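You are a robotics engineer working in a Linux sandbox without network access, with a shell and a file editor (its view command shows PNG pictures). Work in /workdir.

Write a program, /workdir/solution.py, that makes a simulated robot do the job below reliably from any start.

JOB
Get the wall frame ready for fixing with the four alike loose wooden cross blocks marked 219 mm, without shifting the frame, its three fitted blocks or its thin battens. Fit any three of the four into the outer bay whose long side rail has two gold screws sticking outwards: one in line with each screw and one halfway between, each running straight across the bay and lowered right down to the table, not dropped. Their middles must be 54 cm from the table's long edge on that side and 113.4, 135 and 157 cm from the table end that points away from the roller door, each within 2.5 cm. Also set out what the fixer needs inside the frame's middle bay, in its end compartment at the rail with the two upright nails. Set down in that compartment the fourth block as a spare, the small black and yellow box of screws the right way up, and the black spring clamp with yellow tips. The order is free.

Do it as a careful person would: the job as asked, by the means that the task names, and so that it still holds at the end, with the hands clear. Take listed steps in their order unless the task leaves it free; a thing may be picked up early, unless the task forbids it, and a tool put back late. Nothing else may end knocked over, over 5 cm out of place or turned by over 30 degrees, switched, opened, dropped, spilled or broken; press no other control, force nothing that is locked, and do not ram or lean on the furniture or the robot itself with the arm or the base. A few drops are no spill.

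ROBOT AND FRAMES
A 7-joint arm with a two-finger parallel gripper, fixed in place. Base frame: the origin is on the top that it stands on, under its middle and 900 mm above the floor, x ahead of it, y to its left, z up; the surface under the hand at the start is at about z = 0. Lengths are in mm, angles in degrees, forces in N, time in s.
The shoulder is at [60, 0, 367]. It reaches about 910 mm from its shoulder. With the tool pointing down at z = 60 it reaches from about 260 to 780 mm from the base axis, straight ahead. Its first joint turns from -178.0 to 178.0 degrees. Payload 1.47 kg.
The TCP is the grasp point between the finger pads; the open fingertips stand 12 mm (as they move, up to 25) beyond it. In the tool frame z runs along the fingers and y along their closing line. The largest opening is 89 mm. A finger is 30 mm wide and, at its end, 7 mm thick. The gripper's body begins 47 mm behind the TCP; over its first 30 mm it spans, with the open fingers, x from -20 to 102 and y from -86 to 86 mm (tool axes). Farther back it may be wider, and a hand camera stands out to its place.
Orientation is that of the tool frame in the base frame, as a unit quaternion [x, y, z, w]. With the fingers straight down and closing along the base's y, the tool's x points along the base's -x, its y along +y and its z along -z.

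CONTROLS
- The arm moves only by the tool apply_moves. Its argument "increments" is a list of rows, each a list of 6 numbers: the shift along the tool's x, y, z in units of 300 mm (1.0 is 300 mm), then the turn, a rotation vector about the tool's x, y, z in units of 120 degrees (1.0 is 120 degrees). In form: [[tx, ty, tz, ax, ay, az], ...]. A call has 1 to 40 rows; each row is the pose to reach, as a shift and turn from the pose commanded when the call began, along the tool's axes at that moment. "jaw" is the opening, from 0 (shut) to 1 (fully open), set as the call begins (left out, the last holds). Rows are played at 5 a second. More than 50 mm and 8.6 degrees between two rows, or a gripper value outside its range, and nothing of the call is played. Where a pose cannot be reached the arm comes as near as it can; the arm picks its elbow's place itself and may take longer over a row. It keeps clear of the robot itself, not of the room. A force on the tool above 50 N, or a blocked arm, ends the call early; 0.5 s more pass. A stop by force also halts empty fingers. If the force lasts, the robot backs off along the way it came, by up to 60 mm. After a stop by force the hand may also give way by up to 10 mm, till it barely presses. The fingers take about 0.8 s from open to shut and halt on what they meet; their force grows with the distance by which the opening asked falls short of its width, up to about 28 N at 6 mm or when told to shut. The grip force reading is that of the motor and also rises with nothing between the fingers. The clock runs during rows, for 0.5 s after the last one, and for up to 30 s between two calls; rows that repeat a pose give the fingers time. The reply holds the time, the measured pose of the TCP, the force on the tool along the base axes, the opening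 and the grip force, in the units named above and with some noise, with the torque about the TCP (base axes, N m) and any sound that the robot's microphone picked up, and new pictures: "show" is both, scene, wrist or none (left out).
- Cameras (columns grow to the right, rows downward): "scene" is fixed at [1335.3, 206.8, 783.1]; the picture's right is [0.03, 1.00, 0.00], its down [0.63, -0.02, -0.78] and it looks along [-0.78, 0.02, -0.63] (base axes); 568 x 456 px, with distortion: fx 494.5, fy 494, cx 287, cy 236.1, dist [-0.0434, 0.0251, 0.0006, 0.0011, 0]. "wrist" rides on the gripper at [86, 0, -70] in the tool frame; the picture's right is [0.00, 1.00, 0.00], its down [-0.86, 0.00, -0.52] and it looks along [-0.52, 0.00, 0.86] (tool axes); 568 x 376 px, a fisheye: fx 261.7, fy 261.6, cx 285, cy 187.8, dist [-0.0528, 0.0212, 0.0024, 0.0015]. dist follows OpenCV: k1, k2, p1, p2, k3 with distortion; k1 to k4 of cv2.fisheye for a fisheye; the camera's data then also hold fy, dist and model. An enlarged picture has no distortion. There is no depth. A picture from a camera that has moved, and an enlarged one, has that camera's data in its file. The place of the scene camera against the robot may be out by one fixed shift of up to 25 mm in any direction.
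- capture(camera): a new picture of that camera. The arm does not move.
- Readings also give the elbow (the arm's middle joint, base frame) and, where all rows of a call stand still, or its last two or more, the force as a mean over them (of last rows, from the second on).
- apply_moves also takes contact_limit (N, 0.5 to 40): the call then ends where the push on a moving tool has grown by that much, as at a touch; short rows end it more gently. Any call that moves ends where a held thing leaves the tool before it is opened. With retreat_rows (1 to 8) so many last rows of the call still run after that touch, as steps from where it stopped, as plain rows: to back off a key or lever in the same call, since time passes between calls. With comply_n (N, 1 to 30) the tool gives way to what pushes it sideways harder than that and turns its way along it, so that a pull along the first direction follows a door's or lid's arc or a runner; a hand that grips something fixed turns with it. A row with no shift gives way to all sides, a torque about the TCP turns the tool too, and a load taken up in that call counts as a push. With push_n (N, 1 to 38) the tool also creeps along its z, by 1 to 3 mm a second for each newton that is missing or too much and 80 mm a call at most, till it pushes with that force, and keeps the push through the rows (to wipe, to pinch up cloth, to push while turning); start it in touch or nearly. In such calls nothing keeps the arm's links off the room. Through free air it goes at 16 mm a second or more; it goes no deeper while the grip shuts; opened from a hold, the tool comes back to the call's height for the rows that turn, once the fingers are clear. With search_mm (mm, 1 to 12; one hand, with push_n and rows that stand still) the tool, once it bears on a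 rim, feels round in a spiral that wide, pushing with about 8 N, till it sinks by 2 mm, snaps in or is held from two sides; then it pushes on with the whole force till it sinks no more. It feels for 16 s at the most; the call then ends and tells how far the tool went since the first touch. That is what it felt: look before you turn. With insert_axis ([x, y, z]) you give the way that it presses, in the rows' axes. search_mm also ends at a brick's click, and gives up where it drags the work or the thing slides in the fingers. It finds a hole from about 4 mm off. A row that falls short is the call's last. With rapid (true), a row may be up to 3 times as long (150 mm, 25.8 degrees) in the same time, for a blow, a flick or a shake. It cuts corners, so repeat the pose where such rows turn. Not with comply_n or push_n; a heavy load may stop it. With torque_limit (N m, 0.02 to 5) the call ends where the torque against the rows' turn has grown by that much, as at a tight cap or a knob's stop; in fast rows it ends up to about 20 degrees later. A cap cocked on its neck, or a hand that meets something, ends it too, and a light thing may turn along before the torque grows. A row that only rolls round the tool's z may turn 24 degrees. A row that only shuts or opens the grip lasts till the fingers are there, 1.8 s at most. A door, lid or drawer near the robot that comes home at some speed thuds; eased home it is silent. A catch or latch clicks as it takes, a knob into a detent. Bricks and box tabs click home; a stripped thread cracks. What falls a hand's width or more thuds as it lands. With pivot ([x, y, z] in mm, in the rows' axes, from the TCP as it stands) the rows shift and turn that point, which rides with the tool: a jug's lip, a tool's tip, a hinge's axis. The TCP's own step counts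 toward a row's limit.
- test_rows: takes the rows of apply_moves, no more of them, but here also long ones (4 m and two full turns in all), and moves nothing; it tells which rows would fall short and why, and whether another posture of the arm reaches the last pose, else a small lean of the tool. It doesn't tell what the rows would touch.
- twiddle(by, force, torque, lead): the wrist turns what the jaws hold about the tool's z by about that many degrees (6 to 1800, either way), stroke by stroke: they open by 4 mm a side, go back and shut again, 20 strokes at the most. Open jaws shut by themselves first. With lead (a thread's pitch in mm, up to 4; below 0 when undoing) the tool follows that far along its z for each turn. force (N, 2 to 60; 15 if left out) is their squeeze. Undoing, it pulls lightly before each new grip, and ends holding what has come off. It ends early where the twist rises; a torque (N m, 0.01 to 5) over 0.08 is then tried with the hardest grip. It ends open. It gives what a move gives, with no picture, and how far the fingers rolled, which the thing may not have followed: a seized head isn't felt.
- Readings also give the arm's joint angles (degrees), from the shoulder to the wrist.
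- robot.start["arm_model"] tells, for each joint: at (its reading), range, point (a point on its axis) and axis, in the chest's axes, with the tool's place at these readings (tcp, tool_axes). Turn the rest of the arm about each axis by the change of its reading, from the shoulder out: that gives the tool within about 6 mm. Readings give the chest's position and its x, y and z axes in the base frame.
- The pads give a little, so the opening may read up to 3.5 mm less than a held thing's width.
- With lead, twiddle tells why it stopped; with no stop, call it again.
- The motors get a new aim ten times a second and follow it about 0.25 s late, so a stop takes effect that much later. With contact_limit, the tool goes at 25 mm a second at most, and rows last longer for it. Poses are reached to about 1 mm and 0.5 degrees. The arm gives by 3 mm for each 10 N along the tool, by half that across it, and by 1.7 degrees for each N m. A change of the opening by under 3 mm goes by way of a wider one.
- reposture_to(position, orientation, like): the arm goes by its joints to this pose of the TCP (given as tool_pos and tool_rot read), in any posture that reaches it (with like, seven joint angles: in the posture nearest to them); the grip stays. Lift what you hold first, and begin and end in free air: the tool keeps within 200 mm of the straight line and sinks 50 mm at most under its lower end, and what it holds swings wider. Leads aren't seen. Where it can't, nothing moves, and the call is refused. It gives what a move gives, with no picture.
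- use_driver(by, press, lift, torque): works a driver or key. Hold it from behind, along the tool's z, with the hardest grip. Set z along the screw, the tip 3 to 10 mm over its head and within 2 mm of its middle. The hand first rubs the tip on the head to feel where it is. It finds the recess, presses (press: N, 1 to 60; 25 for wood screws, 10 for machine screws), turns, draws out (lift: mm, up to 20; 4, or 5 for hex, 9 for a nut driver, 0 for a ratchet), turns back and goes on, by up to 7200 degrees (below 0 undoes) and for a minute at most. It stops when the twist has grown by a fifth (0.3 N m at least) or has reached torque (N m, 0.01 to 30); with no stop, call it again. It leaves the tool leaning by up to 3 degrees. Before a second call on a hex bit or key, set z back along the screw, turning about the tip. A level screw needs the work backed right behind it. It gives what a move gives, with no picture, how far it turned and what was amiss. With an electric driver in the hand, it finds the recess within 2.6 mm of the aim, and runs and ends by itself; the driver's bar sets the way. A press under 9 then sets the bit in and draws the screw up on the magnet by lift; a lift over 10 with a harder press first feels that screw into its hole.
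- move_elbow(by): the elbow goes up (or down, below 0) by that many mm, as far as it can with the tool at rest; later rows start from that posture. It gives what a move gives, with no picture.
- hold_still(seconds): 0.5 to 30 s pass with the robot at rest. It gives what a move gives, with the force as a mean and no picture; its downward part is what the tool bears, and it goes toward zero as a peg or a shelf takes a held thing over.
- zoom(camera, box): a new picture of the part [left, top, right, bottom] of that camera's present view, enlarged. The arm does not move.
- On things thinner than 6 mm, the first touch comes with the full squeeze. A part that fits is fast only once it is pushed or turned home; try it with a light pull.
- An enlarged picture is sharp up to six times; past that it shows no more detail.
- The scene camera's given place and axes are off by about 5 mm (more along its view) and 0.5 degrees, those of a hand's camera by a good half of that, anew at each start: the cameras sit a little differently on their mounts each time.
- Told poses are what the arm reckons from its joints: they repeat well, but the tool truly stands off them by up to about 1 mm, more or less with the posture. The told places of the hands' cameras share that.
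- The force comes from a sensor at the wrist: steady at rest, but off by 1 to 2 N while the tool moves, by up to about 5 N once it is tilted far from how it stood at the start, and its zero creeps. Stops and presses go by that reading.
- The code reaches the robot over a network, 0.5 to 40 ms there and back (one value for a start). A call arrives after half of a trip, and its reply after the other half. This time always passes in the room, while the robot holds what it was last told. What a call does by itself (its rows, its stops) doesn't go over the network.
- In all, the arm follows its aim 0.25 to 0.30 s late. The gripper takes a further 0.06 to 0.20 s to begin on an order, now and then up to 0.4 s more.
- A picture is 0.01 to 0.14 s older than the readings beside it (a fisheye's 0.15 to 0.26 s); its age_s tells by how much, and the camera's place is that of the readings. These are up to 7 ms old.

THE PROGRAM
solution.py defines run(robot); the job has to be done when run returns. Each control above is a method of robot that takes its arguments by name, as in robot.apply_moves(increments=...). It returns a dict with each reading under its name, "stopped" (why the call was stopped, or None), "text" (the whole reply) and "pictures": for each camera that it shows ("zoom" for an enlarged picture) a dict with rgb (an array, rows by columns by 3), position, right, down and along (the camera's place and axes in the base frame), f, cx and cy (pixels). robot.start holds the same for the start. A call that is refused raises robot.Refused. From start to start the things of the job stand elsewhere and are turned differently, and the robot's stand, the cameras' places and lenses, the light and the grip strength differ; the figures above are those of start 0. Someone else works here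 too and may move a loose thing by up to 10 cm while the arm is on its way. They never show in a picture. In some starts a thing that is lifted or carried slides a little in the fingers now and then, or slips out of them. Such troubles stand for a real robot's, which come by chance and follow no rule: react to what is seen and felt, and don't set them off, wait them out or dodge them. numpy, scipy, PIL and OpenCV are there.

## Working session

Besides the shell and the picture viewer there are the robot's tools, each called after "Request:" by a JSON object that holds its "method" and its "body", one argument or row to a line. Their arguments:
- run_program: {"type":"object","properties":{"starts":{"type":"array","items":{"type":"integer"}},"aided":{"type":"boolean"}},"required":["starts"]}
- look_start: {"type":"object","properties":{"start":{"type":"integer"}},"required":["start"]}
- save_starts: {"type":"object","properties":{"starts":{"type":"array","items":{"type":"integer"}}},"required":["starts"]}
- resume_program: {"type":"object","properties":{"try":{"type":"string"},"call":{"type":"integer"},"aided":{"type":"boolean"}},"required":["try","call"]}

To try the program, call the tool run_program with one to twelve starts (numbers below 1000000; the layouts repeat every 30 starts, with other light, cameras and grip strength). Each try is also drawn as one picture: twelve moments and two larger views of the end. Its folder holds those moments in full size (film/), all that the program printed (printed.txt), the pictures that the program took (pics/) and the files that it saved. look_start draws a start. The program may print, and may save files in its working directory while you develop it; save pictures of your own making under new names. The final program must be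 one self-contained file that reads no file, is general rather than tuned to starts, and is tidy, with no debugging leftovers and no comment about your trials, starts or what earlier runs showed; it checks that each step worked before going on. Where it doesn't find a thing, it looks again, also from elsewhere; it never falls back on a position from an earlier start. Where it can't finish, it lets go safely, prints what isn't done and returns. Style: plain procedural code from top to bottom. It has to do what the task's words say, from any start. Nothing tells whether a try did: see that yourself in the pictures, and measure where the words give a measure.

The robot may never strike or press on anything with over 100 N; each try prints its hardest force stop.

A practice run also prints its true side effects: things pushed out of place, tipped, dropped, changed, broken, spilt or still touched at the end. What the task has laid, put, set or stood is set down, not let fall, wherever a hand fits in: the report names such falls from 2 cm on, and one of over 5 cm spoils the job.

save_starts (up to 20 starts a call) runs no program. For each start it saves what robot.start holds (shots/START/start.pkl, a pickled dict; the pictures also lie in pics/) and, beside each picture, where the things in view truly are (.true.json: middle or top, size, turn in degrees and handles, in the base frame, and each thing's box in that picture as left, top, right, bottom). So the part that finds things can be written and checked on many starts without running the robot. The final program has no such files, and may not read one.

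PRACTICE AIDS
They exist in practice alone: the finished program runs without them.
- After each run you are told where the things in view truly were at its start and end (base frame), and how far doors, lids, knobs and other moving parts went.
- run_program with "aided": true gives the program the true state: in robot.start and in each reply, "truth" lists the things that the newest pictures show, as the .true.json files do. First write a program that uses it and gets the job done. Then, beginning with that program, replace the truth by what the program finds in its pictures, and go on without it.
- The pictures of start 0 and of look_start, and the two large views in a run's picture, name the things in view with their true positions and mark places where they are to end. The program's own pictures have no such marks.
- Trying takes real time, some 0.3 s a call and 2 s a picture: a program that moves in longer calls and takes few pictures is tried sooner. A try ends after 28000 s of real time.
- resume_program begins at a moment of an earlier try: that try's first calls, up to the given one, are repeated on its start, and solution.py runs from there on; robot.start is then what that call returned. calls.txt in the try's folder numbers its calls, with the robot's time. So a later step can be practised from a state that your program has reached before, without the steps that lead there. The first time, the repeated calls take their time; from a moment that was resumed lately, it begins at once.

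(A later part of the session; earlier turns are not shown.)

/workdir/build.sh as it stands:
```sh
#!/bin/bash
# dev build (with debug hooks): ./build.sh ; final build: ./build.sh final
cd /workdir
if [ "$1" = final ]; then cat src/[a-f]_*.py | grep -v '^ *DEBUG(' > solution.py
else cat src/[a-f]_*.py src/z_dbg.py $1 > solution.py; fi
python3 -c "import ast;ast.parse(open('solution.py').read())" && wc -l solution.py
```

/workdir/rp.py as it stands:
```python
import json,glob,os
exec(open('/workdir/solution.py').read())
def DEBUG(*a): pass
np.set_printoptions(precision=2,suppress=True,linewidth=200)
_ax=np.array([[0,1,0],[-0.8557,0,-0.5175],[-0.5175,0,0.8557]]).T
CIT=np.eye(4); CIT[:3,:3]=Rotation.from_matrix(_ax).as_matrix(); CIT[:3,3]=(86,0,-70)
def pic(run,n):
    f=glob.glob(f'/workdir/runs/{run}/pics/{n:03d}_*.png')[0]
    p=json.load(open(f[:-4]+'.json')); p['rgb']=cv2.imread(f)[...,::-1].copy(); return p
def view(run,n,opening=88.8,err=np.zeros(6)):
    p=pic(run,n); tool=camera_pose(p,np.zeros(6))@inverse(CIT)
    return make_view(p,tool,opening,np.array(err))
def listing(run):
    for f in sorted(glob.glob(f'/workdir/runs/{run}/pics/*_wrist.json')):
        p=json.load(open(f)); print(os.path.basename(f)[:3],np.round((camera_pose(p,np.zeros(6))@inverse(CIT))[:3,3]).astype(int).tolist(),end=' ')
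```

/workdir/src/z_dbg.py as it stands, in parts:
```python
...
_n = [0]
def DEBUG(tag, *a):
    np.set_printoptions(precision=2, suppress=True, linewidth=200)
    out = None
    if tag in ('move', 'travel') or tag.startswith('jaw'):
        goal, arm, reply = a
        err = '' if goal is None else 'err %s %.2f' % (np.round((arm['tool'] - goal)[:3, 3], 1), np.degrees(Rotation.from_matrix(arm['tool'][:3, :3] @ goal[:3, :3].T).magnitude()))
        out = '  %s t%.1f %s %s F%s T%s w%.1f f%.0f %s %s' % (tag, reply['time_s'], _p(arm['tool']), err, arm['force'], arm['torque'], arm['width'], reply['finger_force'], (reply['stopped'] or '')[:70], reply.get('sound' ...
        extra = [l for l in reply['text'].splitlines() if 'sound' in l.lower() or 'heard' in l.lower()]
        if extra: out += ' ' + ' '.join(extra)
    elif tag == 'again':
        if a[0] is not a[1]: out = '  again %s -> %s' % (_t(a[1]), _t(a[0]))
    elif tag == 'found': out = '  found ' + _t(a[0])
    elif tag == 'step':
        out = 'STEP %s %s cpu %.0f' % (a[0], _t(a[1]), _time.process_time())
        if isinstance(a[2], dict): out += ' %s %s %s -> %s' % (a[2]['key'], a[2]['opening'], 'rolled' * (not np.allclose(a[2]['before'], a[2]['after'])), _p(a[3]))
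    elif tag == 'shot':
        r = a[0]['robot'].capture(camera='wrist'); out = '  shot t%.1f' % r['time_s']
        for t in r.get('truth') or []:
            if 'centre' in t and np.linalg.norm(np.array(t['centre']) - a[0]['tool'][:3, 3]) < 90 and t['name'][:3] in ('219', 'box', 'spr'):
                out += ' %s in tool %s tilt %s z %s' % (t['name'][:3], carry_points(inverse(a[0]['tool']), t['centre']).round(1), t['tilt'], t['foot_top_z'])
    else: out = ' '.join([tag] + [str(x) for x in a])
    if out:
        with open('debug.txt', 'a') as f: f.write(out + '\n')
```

Request:
{"method": "run_program", "body": {
  "starts": [1,2,3,4,5,6],
  "aided": true
}}

```text
start 1: the program crashed; ended at 59 s after 32 calls; force stops 0; side effects: block is still touched; picture: runs/009_start1/film.png
truly, at the start (base frame, mm): 219 mm wooden cross block middle [721.0, 100.0, 22.0], turned 0.0 degrees; far pencil-marked block position top [426.0, 670.0, 0.0], turned 0.0 degrees; 219 mm wooden cross block middle [553.0, -45.0, 22.0], turned 0.0 degrees; middle pencil-marked block position top [426.0, 450.0, 0.0], turned 0.0 degrees; 219 mm wooden cross block middle [639.0, -79.0, 22.0], turned 0.0 degrees; near pencil-marked block position top [426.0, 230.0, 0.0], turned 0.0 degrees; 219 mm wooden cross block middle [682.0, -187.0, 22.0], turned 144.0 degrees; middle frame bay top [665.0, 360.0, 0.0], turned 0.0 degrees; box of short wood screws middle [396.0, -258.0, 26.0], turned -50.0 degrees; spring clamp middle [375.0, -56.0, 12.0], turned -66.0 degrees; misplaced screw middle [410.0, 185.0, 64.0], turned 90.0 degrees; near started screw middle [282.0, 230.0, 26.0], slid to 4.0 (shut 0.0, open 47.0); right case latch middle [135.0, 326.0, 79.0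], turned to 0.0 degrees (shut 0.0, open 80.0); wood screw middle [254.0, 17.0, 7.0], turned 101.0 degrees; wood screw middle [216.0, 23.0, 7.0], turned -56.0 degrees; wood screw middle [254.0, -32.0, 7.0], turned -70.0 degrees
truly, at the end (base frame, mm): 219 mm wooden cross block middle [721.0, 100.0, 22.0], turned 0.0 degrees; far pencil-marked block position top [426.0, 670.0, 0.0], turned 0.0 degrees; 219 mm wooden cross block middle [553.0, -45.0, 22.0], turned 0.0 degrees; middle pencil-marked block position top [426.0, 450.0, 0.0], turned 0.0 degrees; 219 mm wooden cross block middle [639.0, -79.0, 22.0], turned 0.0 degrees; near pencil-marked block position top [426.0, 230.0, 0.0], turned 0.0 degrees; 219 mm wooden cross block middle [682.0, -187.0, 22.0], turned 144.0 degrees; middle frame bay top [665.0, 360.0, 0.0], turned 0.0 degrees; box of short wood screws middle [396.0, -258.0, 26.0], turned -50.0 degrees; spring clamp middle [375.0, -56.0, 12.0], turned -66.0 degrees; short wood scrap middle [920.0, -200.0, 22.0], turned 30.0 degrees; paint brush middle [665.0, -515.0, 7.0], turned 35.0 degrees; clamp pad middle [875.0, -454.0, 10.0], slid to 0.0 (shut 0.0, open 60.0); C-clamp middle [905.0, -428.0, 10.0], turned -90.0 degrees; clamp screw middle [875.0, -528.0, 10.0], turned to 0.0 degrees (shut 0.0, open 5400.0)
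truly, parts that move: near started screw slides from 0 (shut) to 47 (open) mm: 4 at the start, 4 to 4 on the way, 4 at the end; right case latch turns from 0 (shut) to 80 (open) degrees: 0 at the start, 0 to 0 on the way, 0 at the end; left proud nail slides from 0 (shut) to 22 (open) mm: 0 at the start, 0 to 0 on the way, 0 at the end; right proud nail slides from 0 (shut) to 22 (open) mm: 0 at the start, 0 to 0 on the way, 0 at the end; far started screw slides from 0 (shut) to 47 (open) mm: 4 at the start, 4 to 4 on the way, 4 at the end; tool case lid turns from 0 (shut) to 115 (open) degrees: -0 at the start, -0 to -0 on the way, -0 at the end; left case latch turns from 0 (shut) to 80 (open) degrees: 0 at the start, 0 to 0 on the way, 0 at the end; clamp pad slides from 0 (shut) to 60 (open) mm: 0 at the start, 0 to 0 on the way, 0 at the end
Traceback (most recent call last):
  File "solution.py", line 1151, in run
    do_job(arm, scene)
    ~~~~~~^^^^^^^^^^^^
  File "solution.py", line 1136, in do_job
    step[0](arm, scene, *step[1:])
    ~~~~~~~^^^^^^^^^^^^^^^^^^^^^^^
  File "solution.py", line 1002, in bring
    DEBUG("shot", arm)
    ~~~~~^^^^^^^^^^^^^
  File "solution.py", line 1176, in DEBUG
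    r = a[0]['robot'].capture(camera='wrist'); out = '  shot t%.1f' % r['time_s']
                                                                      ~^^^^^^^^^^
KeyError: 'time_s'

start 2: the program crashed; ended at 57 s after 32 calls; force stops 0; side effects: block is still touched; picture: runs/009_start2/film.png
truly, at the start (base frame, mm): 219 mm wooden cross block middle [633.0, 109.0, 22.0], turned 0.0 degrees; far pencil-marked block position top [426.0, 720.0, 0.0], turned 0.0 degrees; 219 mm wooden cross block middle [599.0, 54.0, 22.0], turned 0.0 degrees; middle pencil-marked block position top [426.0, 500.0, 0.0], turned 0.0 degrees; 219 mm wooden cross block middle [695.0, -18.0, 22.0], turned 0.0 degrees; near pencil-marked block position top [426.0, 280.0, 0.0], turned 0.0 degrees; 219 mm wooden cross block middle [621.0, -98.0, 22.0], turned 21.0 degrees; middle frame bay top [665.0, 410.0, 0.0], turned 0.0 degrees; box of short wood screws middle [438.0, -209.0, 26.0], turned 87.0 degrees; spring clamp middle [344.0, 20.0, 12.0], turned 80.0 degrees; left proud nail middle [546.0, 220.0, 105.0], slid to 0.0 (shut 0.0, open 22.0); misplaced screw middle [410.0, 235.0, 64.0], turned 90.0 degrees; wood screw middle [254.0, 18.0, 7.0], turned -70.0 degrees; wood screw middle [254.0, 67.0, 7.0], turned 101.0 degrees; wood screw middle [218.0, 39.0, 7.0], turned 135.0 degrees; wood screw middle [218.0, 18.0, 7.0], turned -56.0 degrees
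truly, at the end (base frame, mm): 219 mm wooden cross block middle [633.0, 109.0, 22.0], turned 0.0 degrees; far pencil-marked block position top [426.0, 720.0, 0.0], turned 0.0 degrees; 219 mm wooden cross block middle [599.0, 54.0, 22.0], turned 0.0 degrees; middle pencil-marked block position top [426.0, 500.0, 0.0], turned 0.0 degrees; 219 mm wooden cross block middle [695.0, -18.0, 22.0], turned 0.0 degrees; near pencil-marked block position top [426.0, 280.0, 0.0], turned 0.0 degrees; 219 mm wooden cross block middle [621.0, -99.0, 22.0], turned 21.0 degrees; middle frame bay top [665.0, 410.0, 0.0], turned 0.0 degrees; box of short wood screws middle [438.0, -209.0, 26.0], turned 87.0 degrees; spring clamp middle [344.0, 20.0, 12.0], turned 80.0 degrees; short wood scrap middle [920.0, -150.0, 22.0], turned 30.0 degrees; paint brush middle [665.0, -465.0, 7.0], turned 35.0 degrees; wood screw middle [254.0, 18.0, 7.0], turned -70.0 degrees; misplaced screw middle [410.0, 235.0, 64.0], turned 90.0 degrees; clamp pad middle [875.0, -404.0, 10.0], slid to 0.0 (shut 0.0, open 60.0); wood screw middle [254.0, 67.0, 7.0], turned 101.0 degrees
truly, parts that move: left proud nail slides from 0 (shut) to 22 (open) mm: 0 at the start, 0 to 0 on the way, 0 at the end; right proud nail slides from 0 (shut) to 22 (open) mm: 0 at the start, 0 to 0 on the way, 0 at the end; right case latch turns from 0 (shut) to 80 (open) degrees: 0 at the start, 0 to 0 on the way, 0 at the end; tool case lid turns from 0 (shut) to 115 (open) degrees: -0 at the start, -0 to -0 on the way, -0 at the end; far started screw slides from 0 (shut) to 47 (open) mm: 4 at the start, 4 to 4 on the way, 4 at the end; left case latch turns from 0 (shut) to 80 (open) degrees: 0 at the start, 0 to 0 on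 the way, 0 at the end; near started screw slides from 0 (shut) to 47 (open) mm: 4 at the start, 4 to 4 on the way, 4 at the end; clamp pad slides from 0 (shut) to 60 (open) mm: 0 at the start, 0 to 0 on the way, 0 at the end
Traceback (most recent call last):
  File "solution.py", line 1151, in run
    do_job(arm, scene)
    ~~~~~~^^^^^^^^^^^^
  File "solution.py", line 1136, in do_job
    step[0](arm, scene, *step[1:])
    ~~~~~~~^^^^^^^^^^^^^^^^^^^^^^^
  File "solution.py", line 1002, in bring
    DEBUG("shot", arm)
    ~~~~~^^^^^^^^^^^^^
  File "solution.py", line 1176, in DEBUG
    r = a[0]['robot'].capture(camera='wrist'); out = '  shot t%.1f' % r['time_s']
                                                                      ~^^^^^^^^^^
KeyError: 'time_s'

start 3: the program crashed; ended at 53 s after 32 calls; force stops 0; side effects: block is still touched; picture: runs/009_start3/film.png
truly, at the start (base frame, mm): 219 mm wooden cross block middle [679.0, 37.0, 22.0], turned 0.0 degrees; far pencil-marked block position top [426.0, 620.0, 0.0], turned 0.0 degrees; 219 mm wooden cross block middle [539.0, -74.0, 22.0], turned 0.0 degrees; middle pencil-marked block position top [426.0, 400.0, 0.0], turned 0.0 degrees; 219 mm wooden cross block middle [596.0, -175.0, 22.0], turned 0.0 degrees; near pencil-marked block position top [426.0, 180.0, 0.0], turned 0.0 degrees; 219 mm wooden cross block middle [571.0, -228.0, 22.0], turned 170.0 degrees; middle frame bay top [665.0, 310.0, 0.0], turned 0.0 degrees; box of short wood screws middle [420.0, -310.0, 26.0], turned 0.0 degrees; spring clamp middle [357.0, -119.0, 12.0], turned 79.0 degrees; right case latch middle [135.0, 276.0, 79.0], turned to 0.0 degrees (shut 0.0, open 80.0); tool case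 lid middle [37.0, 398.0, 111.0], turned to -0.0 degrees (shut 0.0, open 115.0); near started screw middle [282.0, 180.0, 26.0], slid to 4.0 (shut 0.0, open 47.0); tool case middle [36.0, 390.0, 36.0], turned -9.0 degrees; tool case handle middle [20.0, 286.0, 23.0], turned to -0.0 degrees (shut 0.0, open 95.0)
truly, at the end (base frame, mm): 219 mm wooden cross block middle [679.0, 37.0, 22.0], turned 0.0 degrees; far pencil-marked block position top [426.0, 620.0, 0.0], turned 0.0 degrees; 219 mm wooden cross block middle [539.0, -75.0, 22.0], turned 0.0 degrees; middle pencil-marked block position top [426.0, 400.0, 0.0], turned 0.0 degrees; 219 mm wooden cross block middle [596.0, -175.0, 22.0], turned 0.0 degrees; near pencil-marked block position top [426.0, 180.0, 0.0], turned 0.0 degrees; 219 mm wooden cross block middle [571.0, -228.0, 22.0], turned 170.0 degrees; middle frame bay top [665.0, 310.0, 0.0], turned 0.0 degrees; box of short wood screws middle [420.0, -310.0, 26.0], turned 0.0 degrees; spring clamp middle [357.0, -119.0, 12.0], turned 79.0 degrees; misplaced screw middle [410.0, 135.0, 64.0], turned 90.0 degrees; wood screw middle [254.0, -82.0, 7.0], turned -70.0 degrees; wood screw middle [254.0, -33.0, 7.0], turned 101.0 degrees; wood screw middle [218.0, -61.0, 7.0], turned 135.0 degrees; wood screw middle [218.0, -82.0, 7.0], turned -56.0 degrees; screw tray middle [215.0, -60.0, 11.0], turned 0.0 degrees
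truly, parts that move: right case latch turns from 0 (shut) to 80 (open) degrees: 0 at the start, 0 to 0 on the way, 0 at the end; tool case lid turns from 0 (shut) to 115 (open) degrees: -0 at the start, -0 to -0 on the way, -0 at the end; near started screw slides from 0 (shut) to 47 (open) mm: 4 at the start, 4 to 4 on the way, 4 at the end; tool case handle turns from 0 (shut) to 95 (open) degrees: -0 at the start, -0 to -0 on the way, -0 at the end; left proud nail slides from 0 (shut) to 22 (open) mm: 0 at the start, 0 to 0 on the way, 0 at the end; right proud nail slides from 0 (shut) to 22 (open) mm: 0 at the start, 0 to 0 on the way, 0 at the end; left case latch turns from 0 (shut) to 80 (open) degrees: 0 at the start, 0 to 0 on the way, 0 at the end; far started screw slides from 0 (shut) to 47 (open) mm: 4 at the start, 4 to 4 on the way, 4 at the end
Traceback (most recent call last):
  File "solution.py", line 1151, in run
    do_job(arm, scene)
    ~~~~~~^^^^^^^^^^^^
  File "solution.py", line 1136, in do_job
    step[0](arm, scene, *step[1:])
    ~~~~~~~^^^^^^^^^^^^^^^^^^^^^^^
  File "solution.py", line 1002, in bring
    DEBUG("shot", arm)
    ~~~~~^^^^^^^^^^^^^
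  File "solution.py", line 1176, in DEBUG
    r = a[0]['robot'].capture(camera='wrist'); out = '  shot t%.1f' % r['time_s']
                                                                      ~^^^^^^^^^^
KeyError: 'time_s'

start 4: the program crashed; ended at 55 s after 32 calls; force stops 0; side effects: block is still touched; picture: runs/009_start4/film.png
truly, at the start (base frame, mm): 219 mm wooden cross block middle [744.0, 44.0, 22.0], turned 0.0 degrees; far pencil-marked block position top [426.0, 670.0, 0.0], turned 0.0 degrees; 219 mm wooden cross block middle [610.0, -26.0, 22.0], turned 0.0 degrees; middle pencil-marked block position top [426.0, 450.0, 0.0], turned 0.0 degrees; 219 mm wooden cross block middle [469.0, -147.0, 22.0], turned 0.0 degrees; near pencil-marked block position top [426.0, 230.0, 0.0], turned 0.0 degrees; 219 mm wooden cross block middle [669.0, -168.0, 22.0], turned 62.0 degrees; middle frame bay top [665.0, 360.0, 0.0], turned 0.0 degrees; box of short wood screws middle [405.0, -249.0, 26.0], turned 131.0 degrees; spring clamp middle [387.0, -20.0, 12.0], turned -33.0 degrees; right case latch middle [135.0, 326.0, 79.0], turned to 0.0 degrees (shut 0.0, open 80.0); near started screw middle [282.0, 230.0, 26.0], slid to 4.0 (shut 0.0, open 47.0); misplaced screw middle [410.0, 185.0, 64.0], turned 90.0 degrees; tool case lid middle [37.0, 448.0, 111.0], turned to -0.0 degrees (shut 0.0, open 115.0); wood screw middle [216.0, 23.0, 7.0], turned -56.0 degrees; wood screw middle [254.0, 17.0, 7.0], turned 101.0 degrees
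truly, at the end (base frame, mm): 219 mm wooden cross block middle [744.0, 44.0, 22.0], turned 0.0 degrees; far pencil-marked block position top [426.0, 670.0, 0.0], turned 0.0 degrees; 219 mm wooden cross block middle [610.0, -25.0, 22.0], turned 0.0 degrees; middle pencil-marked block position top [426.0, 450.0, 0.0], turned 0.0 degrees; 219 mm wooden cross block middle [469.0, -147.0, 22.0], turned 0.0 degrees; near pencil-marked block position top [426.0, 230.0, 0.0], turned 0.0 degrees; 219 mm wooden cross block middle [669.0, -168.0, 22.0], turned 62.0 degrees; middle frame bay top [665.0, 360.0, 0.0], turned 0.0 degrees; box of short wood screws middle [405.0, -249.0, 26.0], turned 131.0 degrees; spring clamp middle [387.0, -20.0, 12.0], turned -33.0 degrees; right proud nail middle [784.0, 170.0, 105.0], slid to 0.0 (shut 0.0, open 22.0); misplaced screw middle [410.0, 185.0, 64.0], turned 90.0 degrees; wood screw middle [254.0, -32.0, 7.0], turned -70.0 degrees; wood screw middle [254.0, 17.0, 7.0], turned 101.0 degrees; short wood scrap middle [920.0, -200.0, 22.0], turned 30.0 degrees; wood screw middle [218.0, -11.0, 7.0], turned 135.0 degrees
truly, parts that move: right case latch turns from 0 (shut) to 80 (open) degrees: 0 at the start, 0 to 0 on the way, 0 at the end; near started screw slides from 0 (shut) to 47 (open) mm: 4 at the start, 4 to 4 on the way, 4 at the end; tool case lid turns from 0 (shut) to 115 (open) degrees: -0 at the start, -0 to -0 on the way, -0 at the end; left proud nail slides from 0 (shut) to 22 (open) mm: 0 at the start, 0 to 0 on the way, 0 at the end; right proud nail slides from 0 (shut) to 22 (open) mm: 0 at the start, 0 to 0 on the way, 0 at the end; far started screw slides from 0 (shut) to 47 (open) mm: 4 at the start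, 4 to 4 on the way, 4 at the end; left case latch turns from 0 (shut) to 80 (open) degrees: 0 at the start, 0 to 0 on the way, 0 at the end
Traceback (most recent call last):
  File "solution.py", line 1151, in run
    do_job(arm, scene)
    ~~~~~~^^^^^^^^^^^^
  File "solution.py", line 1136, in do_job
    step[0](arm, scene, *step[1:])
    ~~~~~~~^^^^^^^^^^^^^^^^^^^^^^^
  File "solution.py", line 1002, in bring
    DEBUG("shot", arm)
    ~~~~~^^^^^^^^^^^^^
  File "solution.py", line 1176, in DEBUG
    r = a[0]['robot'].capture(camera='wrist'); out = '  shot t%.1f' % r['time_s']
                                                                      ~^^^^^^^^^^
KeyError: 'time_s'

start 5: the program crashed; ended at 54 s after 32 calls; force stops 0; side effects: block is still touched; picture: runs/009_start5/film.png
truly, at the start (base frame, mm): 219 mm wooden cross block middle [686.0, 17.0, 22.0], turned 0.0 degrees; far pencil-marked block position top [426.0, 620.0, 0.0], turned 0.0 degrees; 219 mm wooden cross block middle [587.0, -48.0, 22.0], turned 0.0 degrees; middle pencil-marked block position top [426.0, 400.0, 0.0], turned 0.0 degrees; 219 mm wooden cross block middle [741.0, -158.0, 22.0], turned 0.0 degrees; near pencil-marked block position top [426.0, 180.0, 0.0], turned 0.0 degrees; 219 mm wooden cross block middle [606.0, -236.0, 22.0], turned -174.0 degrees; middle frame bay top [665.0, 310.0, 0.0], turned 0.0 degrees; box of short wood screws middle [420.0, -310.0, 26.0], turned 0.0 degrees; spring clamp middle [384.0, -121.0, 12.0], turned 21.0 degrees; wood screw middle [254.0, -82.0, 7.0], turned -70.0 degrees; sanding block middle [215.0, -370.0, 15.0], turned 85.0 degrees; wood screw middle [218.0, -82.0, 7.0], turned -56.0 degrees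; wood screw middle [204.0, -91.0, 7.0], turned 114.0 degrees; wood screw middle [254.0, -33.0, 7.0], turned 101.0 degrees; wood screw middle [218.0, -61.0, 7.0], turned 135.0 degrees
truly, at the end (base frame, mm): 219 mm wooden cross block middle [686.0, 17.0, 22.0], turned 0.0 degrees; far pencil-marked block position top [426.0, 620.0, 0.0], turned 0.0 degrees; 219 mm wooden cross block middle [587.0, -48.0, 22.0], turned 0.0 degrees; middle pencil-marked block position top [426.0, 400.0, 0.0], turned 0.0 degrees; 219 mm wooden cross block middle [741.0, -158.0, 22.0], turned 0.0 degrees; near pencil-marked block position top [426.0, 180.0, 0.0], turned 0.0 degrees; 219 mm wooden cross block middle [606.0, -236.0, 22.0], turned -174.0 degrees; middle frame bay top [665.0, 310.0, 0.0], turned 0.0 degrees; box of short wood screws middle [420.0, -310.0, 26.0], turned 0.0 degrees; spring clamp middle [384.0, -121.0, 12.0], turned 21.0 degrees; misplaced screw middle [410.0, 135.0, 64.0], turned 90.0 degrees; right proud nail middle [784.0, 120.0, 105.0], slid to 0.0 (shut 0.0, open 22.0); wood screw middle [254.0, -33.0, 7.0], turned 101.0 degrees; wood screw middle [254.0, -82.0, 7.0], turned -70.0 degrees; wood screw middle [218.0, -61.0, 7.0], turned 135.0 degrees; wood screw middle [218.0, -82.0, 7.0], turned -56.0 degrees
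truly, parts that move: right proud nail slides from 0 (shut) to 22 (open) mm: 0 at the start, 0 to 0 on the way, 0 at the end; left proud nail slides from 0 (shut) to 22 (open) mm: 0 at the start, 0 to 0 on the way, 0 at the end; right case latch turns from 0 (shut) to 80 (open) degrees: 0 at the start, 0 to 0 on the way, 0 at the end; tool case lid turns from 0 (shut) to 115 (open) degrees: -0 at the start, -0 to -0 on the way, -0 at the end; tool case handle turns from 0 (shut) to 95 (open) degrees: -0 at the start, -0 to -0 on the way, -0 at the end; left case latch turns from 0 (shut) to 80 (open) degrees: 0 at the start, 0 to 0 on the way, 0 at the end; far started screw slides from 0 (shut) to 47 (open) mm: 4 at the start, 4 to 4 on the way, 4 at the end; near started screw slides from 0 (shut) to 47 (open) mm: 4 at the start, 4 to 4 on the way, 4 at the end
Traceback (most recent call last):
  File "solution.py", line 1151, in run
    do_job(arm, scene)
    ~~~~~~^^^^^^^^^^^^
  File "solution.py", line 1136, in do_job
    step[0](arm, scene, *step[1:])
    ~~~~~~~^^^^^^^^^^^^^^^^^^^^^^^
  File "solution.py", line 1002, in bring
    DEBUG("shot", arm)
    ~~~~~^^^^^^^^^^^^^
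  File "solution.py", line 1176, in DEBUG
    r = a[0]['robot'].capture(camera='wrist'); out = '  shot t%.1f' % r['time_s']
                                                                      ~^^^^^^^^^^
KeyError: 'time_s'

start 6: the program crashed; ended at 52 s after 32 calls; force stops 0; side effects: block is still touched; picture: runs/009_start6/film.png
truly, at the start (base frame, mm): 219 mm wooden cross block middle [709.0, 80.0, 22.0], turned 0.0 degrees; far pencil-marked block position top [426.0, 620.0, 0.0], turned 0.0 degrees; 219 mm wooden cross block middle [629.0, -109.0, 22.0], turned 0.0 degrees; middle pencil-marked block position top [426.0, 400.0, 0.0], turned 0.0 degrees; 219 mm wooden cross block middle [620.0, -180.0, 22.0], turned 0.0 degrees; near pencil-marked block position top [426.0, 180.0, 0.0], turned 0.0 degrees; 219 mm wooden cross block middle [661.0, -285.0, 22.0], turned -42.0 degrees; middle frame bay top [665.0, 310.0, 0.0], turned 0.0 degrees; box of short wood screws middle [420.0, -310.0, 26.0], turned 0.0 degrees; spring clamp middle [395.0, -162.0, 12.0], turned -70.0 degrees; misplaced screw middle [410.0, 135.0, 64.0], turned 90.0 degrees; near started screw middle [282.0, 180.0, 26.0], slid to 4.0 (shut 0.0, open 47.0); right case latch middle [135.0, 276.0, 79.0], turned to 0.0 degrees (shut 0.0, open 80.0); wood screw middle [254.0, -33.0, 7.0], turned 101.0 degrees; wood screw middle [216.0, -27.0, 7.0], turned -56.0 degrees
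truly, at the end (base frame, mm): 219 mm wooden cross block middle [709.0, 80.0, 22.0], turned 0.0 degrees; far pencil-marked block position top [426.0, 620.0, 0.0], turned 0.0 degrees; 219 mm wooden cross block middle [629.0, -108.0, 22.0], turned 0.0 degrees; middle pencil-marked block position top [426.0, 400.0, 0.0], turned 0.0 degrees; 219 mm wooden cross block middle [620.0, -180.0, 22.0], turned 0.0 degrees; near pencil-marked block position top [426.0, 180.0, 0.0], turned 0.0 degrees; 219 mm wooden cross block middle [661.0, -285.0, 22.0], turned -42.0 degrees; middle frame bay top [665.0, 310.0, 0.0], turned 0.0 degrees; box of short wood screws middle [420.0, -310.0, 26.0], turned 0.0 degrees; spring clamp middle [395.0, -162.0, 12.0], turned -70.0 degrees; misplaced screw middle [410.0, 135.0, 64.0], turned 90.0 degrees; short wood scrap middle [920.0, -250.0, 22.0], turned 30.0 degrees; wood screw middle [254.0, -82.0, 7.0], turned -70.0 degrees; wood screw middle [254.0, -33.0, 7.0], turned 101.0 degrees; wood screw middle [218.0, -61.0, 7.0], turned 135.0 degrees; wood screw middle [218.0, -82.0, 7.0], turned -56.0 degrees
truly, parts that move: near started screw slides from 0 (shut) to 47 (open) mm: 4 at the start, 4 to 4 on the way, 4 at the end; right case latch turns from 0 (shut) to 80 (open) degrees: 0 at the start, 0 to 0 on the way, 0 at the end; left proud nail slides from 0 (shut) to 22 (open) mm: 0 at the start, 0 to 0 on the way, 0 at the end; right proud nail slides from 0 (shut) to 22 (open) mm: 0 at the start, 0 to 0 on the way, 0 at the end; tool case lid turns from 0 (shut) to 115 (open) degrees: -0 at the start, -0 to -0 on the way, -0 at the end; tool case handle turns from 0 (shut) to 95 (open) degrees: -0 at the start, -0 to -0 on the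 way, -0 at the end; left case latch turns from 0 (shut) to 80 (open) degrees: 0 at the start, 0 to 0 on the way, 0 at the end; far started screw slides from 0 (shut) to 47 (open) mm: 4 at the start, 4 to 4 on the way, 4 at the end
Traceback (most recent call last):
  File "solution.py", line 1151, in run
    do_job(arm, scene)
    ~~~~~~^^^^^^^^^^^^
  File "solution.py", line 1136, in do_job
    step[0](arm, scene, *step[1:])
    ~~~~~~~^^^^^^^^^^^^^^^^^^^^^^^
  File "solution.py", line 1002, in bring
    DEBUG("shot", arm)
    ~~~~~^^^^^^^^^^^^^
  File "solution.py", line 1176, in DEBUG
    r = a[0]['robot'].capture(camera='wrist'); out = '  shot t%.1f' % r['time_s']
                                                                      ~^^^^^^^^^^
KeyError: 'time_s'
```

```bash
cd /workdir && for s in 1 2 3 4 5 6; do stat -c '%y' runs/009_start$s/solution.py runs/009_start$s/printed.txt | cut -c12-19 | tr '\n' ' '; echo; done
python3 - <<'EOF'
z=open('src/z_dbg.py').read()
z=z.replace("out = '  shot t%.1f' % r['time_s']","out = '  shot'")
z=z.replace("def DEBUG(tag, *a):","def DEBUG(*a):\n    try: _debug(*a)\n    except Exception as e: open('debug.txt', 'a').write('debug failed %r\\n' % e)\ndef _debug(tag, *a):")
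z=z.replace("for t in r.get('truth') or []:","tr = r.get('truth') or []\n        for t in (tr.get('things', []) if isinstance(tr, dict) else tr):")
open('src/z_dbg.py','w').write(z)
EOF
./build.sh; python3 - <<'EOF'
import pickle
l=pickle.load(open('/workdir/runs/007_start1/log.pkl','rb'))
print(type(l[0][4]), str(l[0][4])[:300])
EOF
grep -h -E 'STEP|again' runs/009_start*/debug.txt | cut -c1-150 | head -30
```

```text
14:02:15 14:04:09 
14:02:17 14:04:06 
14:02:45 14:04:13 
14:02:17 14:03:59 
14:02:18 14:04:00 
14:02:44 14:04:10 
1186 solution.py
<class 'NoneType'> None
STEP bring block(681.2 -186.1 22.0|143.9) q1.00 cpu 19 (0, 30, 26, 180) 35  -> (425.7 633.8 22.0|-147.0)
  again block(681.2 -186.1 22.0|143.9) q1.00 -> block(680.8 -186.1 22.0|143.9) q1.00
  again block(680.8 -186.1 22.0|143.9) q1.00 -> block(680.1 -185.6 22.0|143.9) q1.00
STEP bring block(620.1 -98.2 22.0|21.6) q1.00 cpu 17 (0, 30, 26, 0) 35  -> (425.3 636.8 22.0|33.0)
  again block(598.5 53.6 22.0|0.0) q1.00 -> block(598.1 52.7 22.0|0.1) q1.00
  again block(620.1 -98.2 22.0|21.6) q1.00 -> block(620.1 -98.9 22.0|21.6) q1.00
  again block(693.9 -18.3 22.0|-0.0) q1.00 -> block(694.4 -19.1 22.0|-0.0) q1.00
  again block(620.1 -98.9 22.0|21.6) q1.00 -> block(619.8 -99.4 22.0|21.6) q1.00
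STEP bring block(538.6 -75.0 22.0|-0.1) q1.00 cpu 14 (0, 30, 10, 0) 35  -> (426.4 597.3 22.0|32.9)
  again clamp(377.0 -123.0 12.0|79.0) q0.80 -> clamp(380.0 -124.0 12.0|87.0) q0.62
  again block(595.5 -175.9 22.0|0.0) q1.00 -> block(595.7 -176.0 22.0|0.0) q1.00
  again block(538.6 -75.0 22.0|-0.1) q1.00 -> block(537.8 -75.0 22.0|-0.1) q1.00
  again block(570.5 -228.3 22.0|169.9) q1.00 -> block(569.9 -228.4 22.0|170.0) q1.00
  again block(537.8 -75.0 22.0|-0.1) q1.00 -> block(537.5 -75.3 22.0|-0.1) q1.00
STEP bring block(609.8 -26.2 22.0|-0.0) q1.00 cpu 17 (0, 30, 26, 0) 35  -> (426.7 632.3 22.0|32.9)
  again block(667.8 -167.8 22.0|61.6) q1.00 -> block(667.7 -168.7 22.0|61.6) q1.00
  again block(743.3 43.6 22.0|0.0) q1.00 -> block(743.5 42.6 22.0|-0.1) q1.00
  again block(609.8 -26.2 22.0|-0.0) q1.00 -> block(609.2 -26.8 22.0|-0.1) q1.00
  again block(609.2 -26.8 22.0|-0.1) q1.00 -> block(607.9 -26.8 22.0|-0.1) q1.00
STEP bring block(587.6 -48.9 22.0|-0.0) q1.00 cpu 15 (0, 30, 18, 0) 35  -> (426.6 598.6 22.0|33.0)
  again block(741.6 -159.2 22.0|-0.0) q1.00 -> block(741.6 -159.1 22.0|0.0) q1.00
  again block(686.7 16.3 22.0|0.1) q1.00 -> block(686.1 16.2 22.0|-0.0) q1.00
  again block(587.6 -48.9 22.0|-0.0) q1.00 -> block(586.9 -48.8 22.0|-0.1) q1.00
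  again block(606.4 -237.1 22.0|5.8) q1.00 -> block(605.8 -237.3 22.0|5.9) q1.00
  again block(586.9 -48.8 22.0|-0.1) q1.00 -> block(586.9 -49.1 22.0|-0.1) q1.00
STEP bring block(629.4 -107.8 22.0|0.1) q1.00 cpu 13 (0, 30, 18, 0) 35  -> (425.0 600.8 22.0|33.1)
  again block(661.6 -283.8 22.0|137.6) q1.00 -> block(661.2 -284.3 22.0|137.7) q1.00
  again block(629.4 -107.8 22.0|0.1) q1.00 -> block(629.2 -107.9 22.0|0.1) q1.00
  again block(620.6 -179.0 22.0|0.1) q1.00 -> block(620.1 -179.2 22.0|-0.0) q1.00
  again block(629.2 -107.9 22.0|0.1) q1.00 -> block(629.0 -108.2 22.0|0.1) q1.00
```

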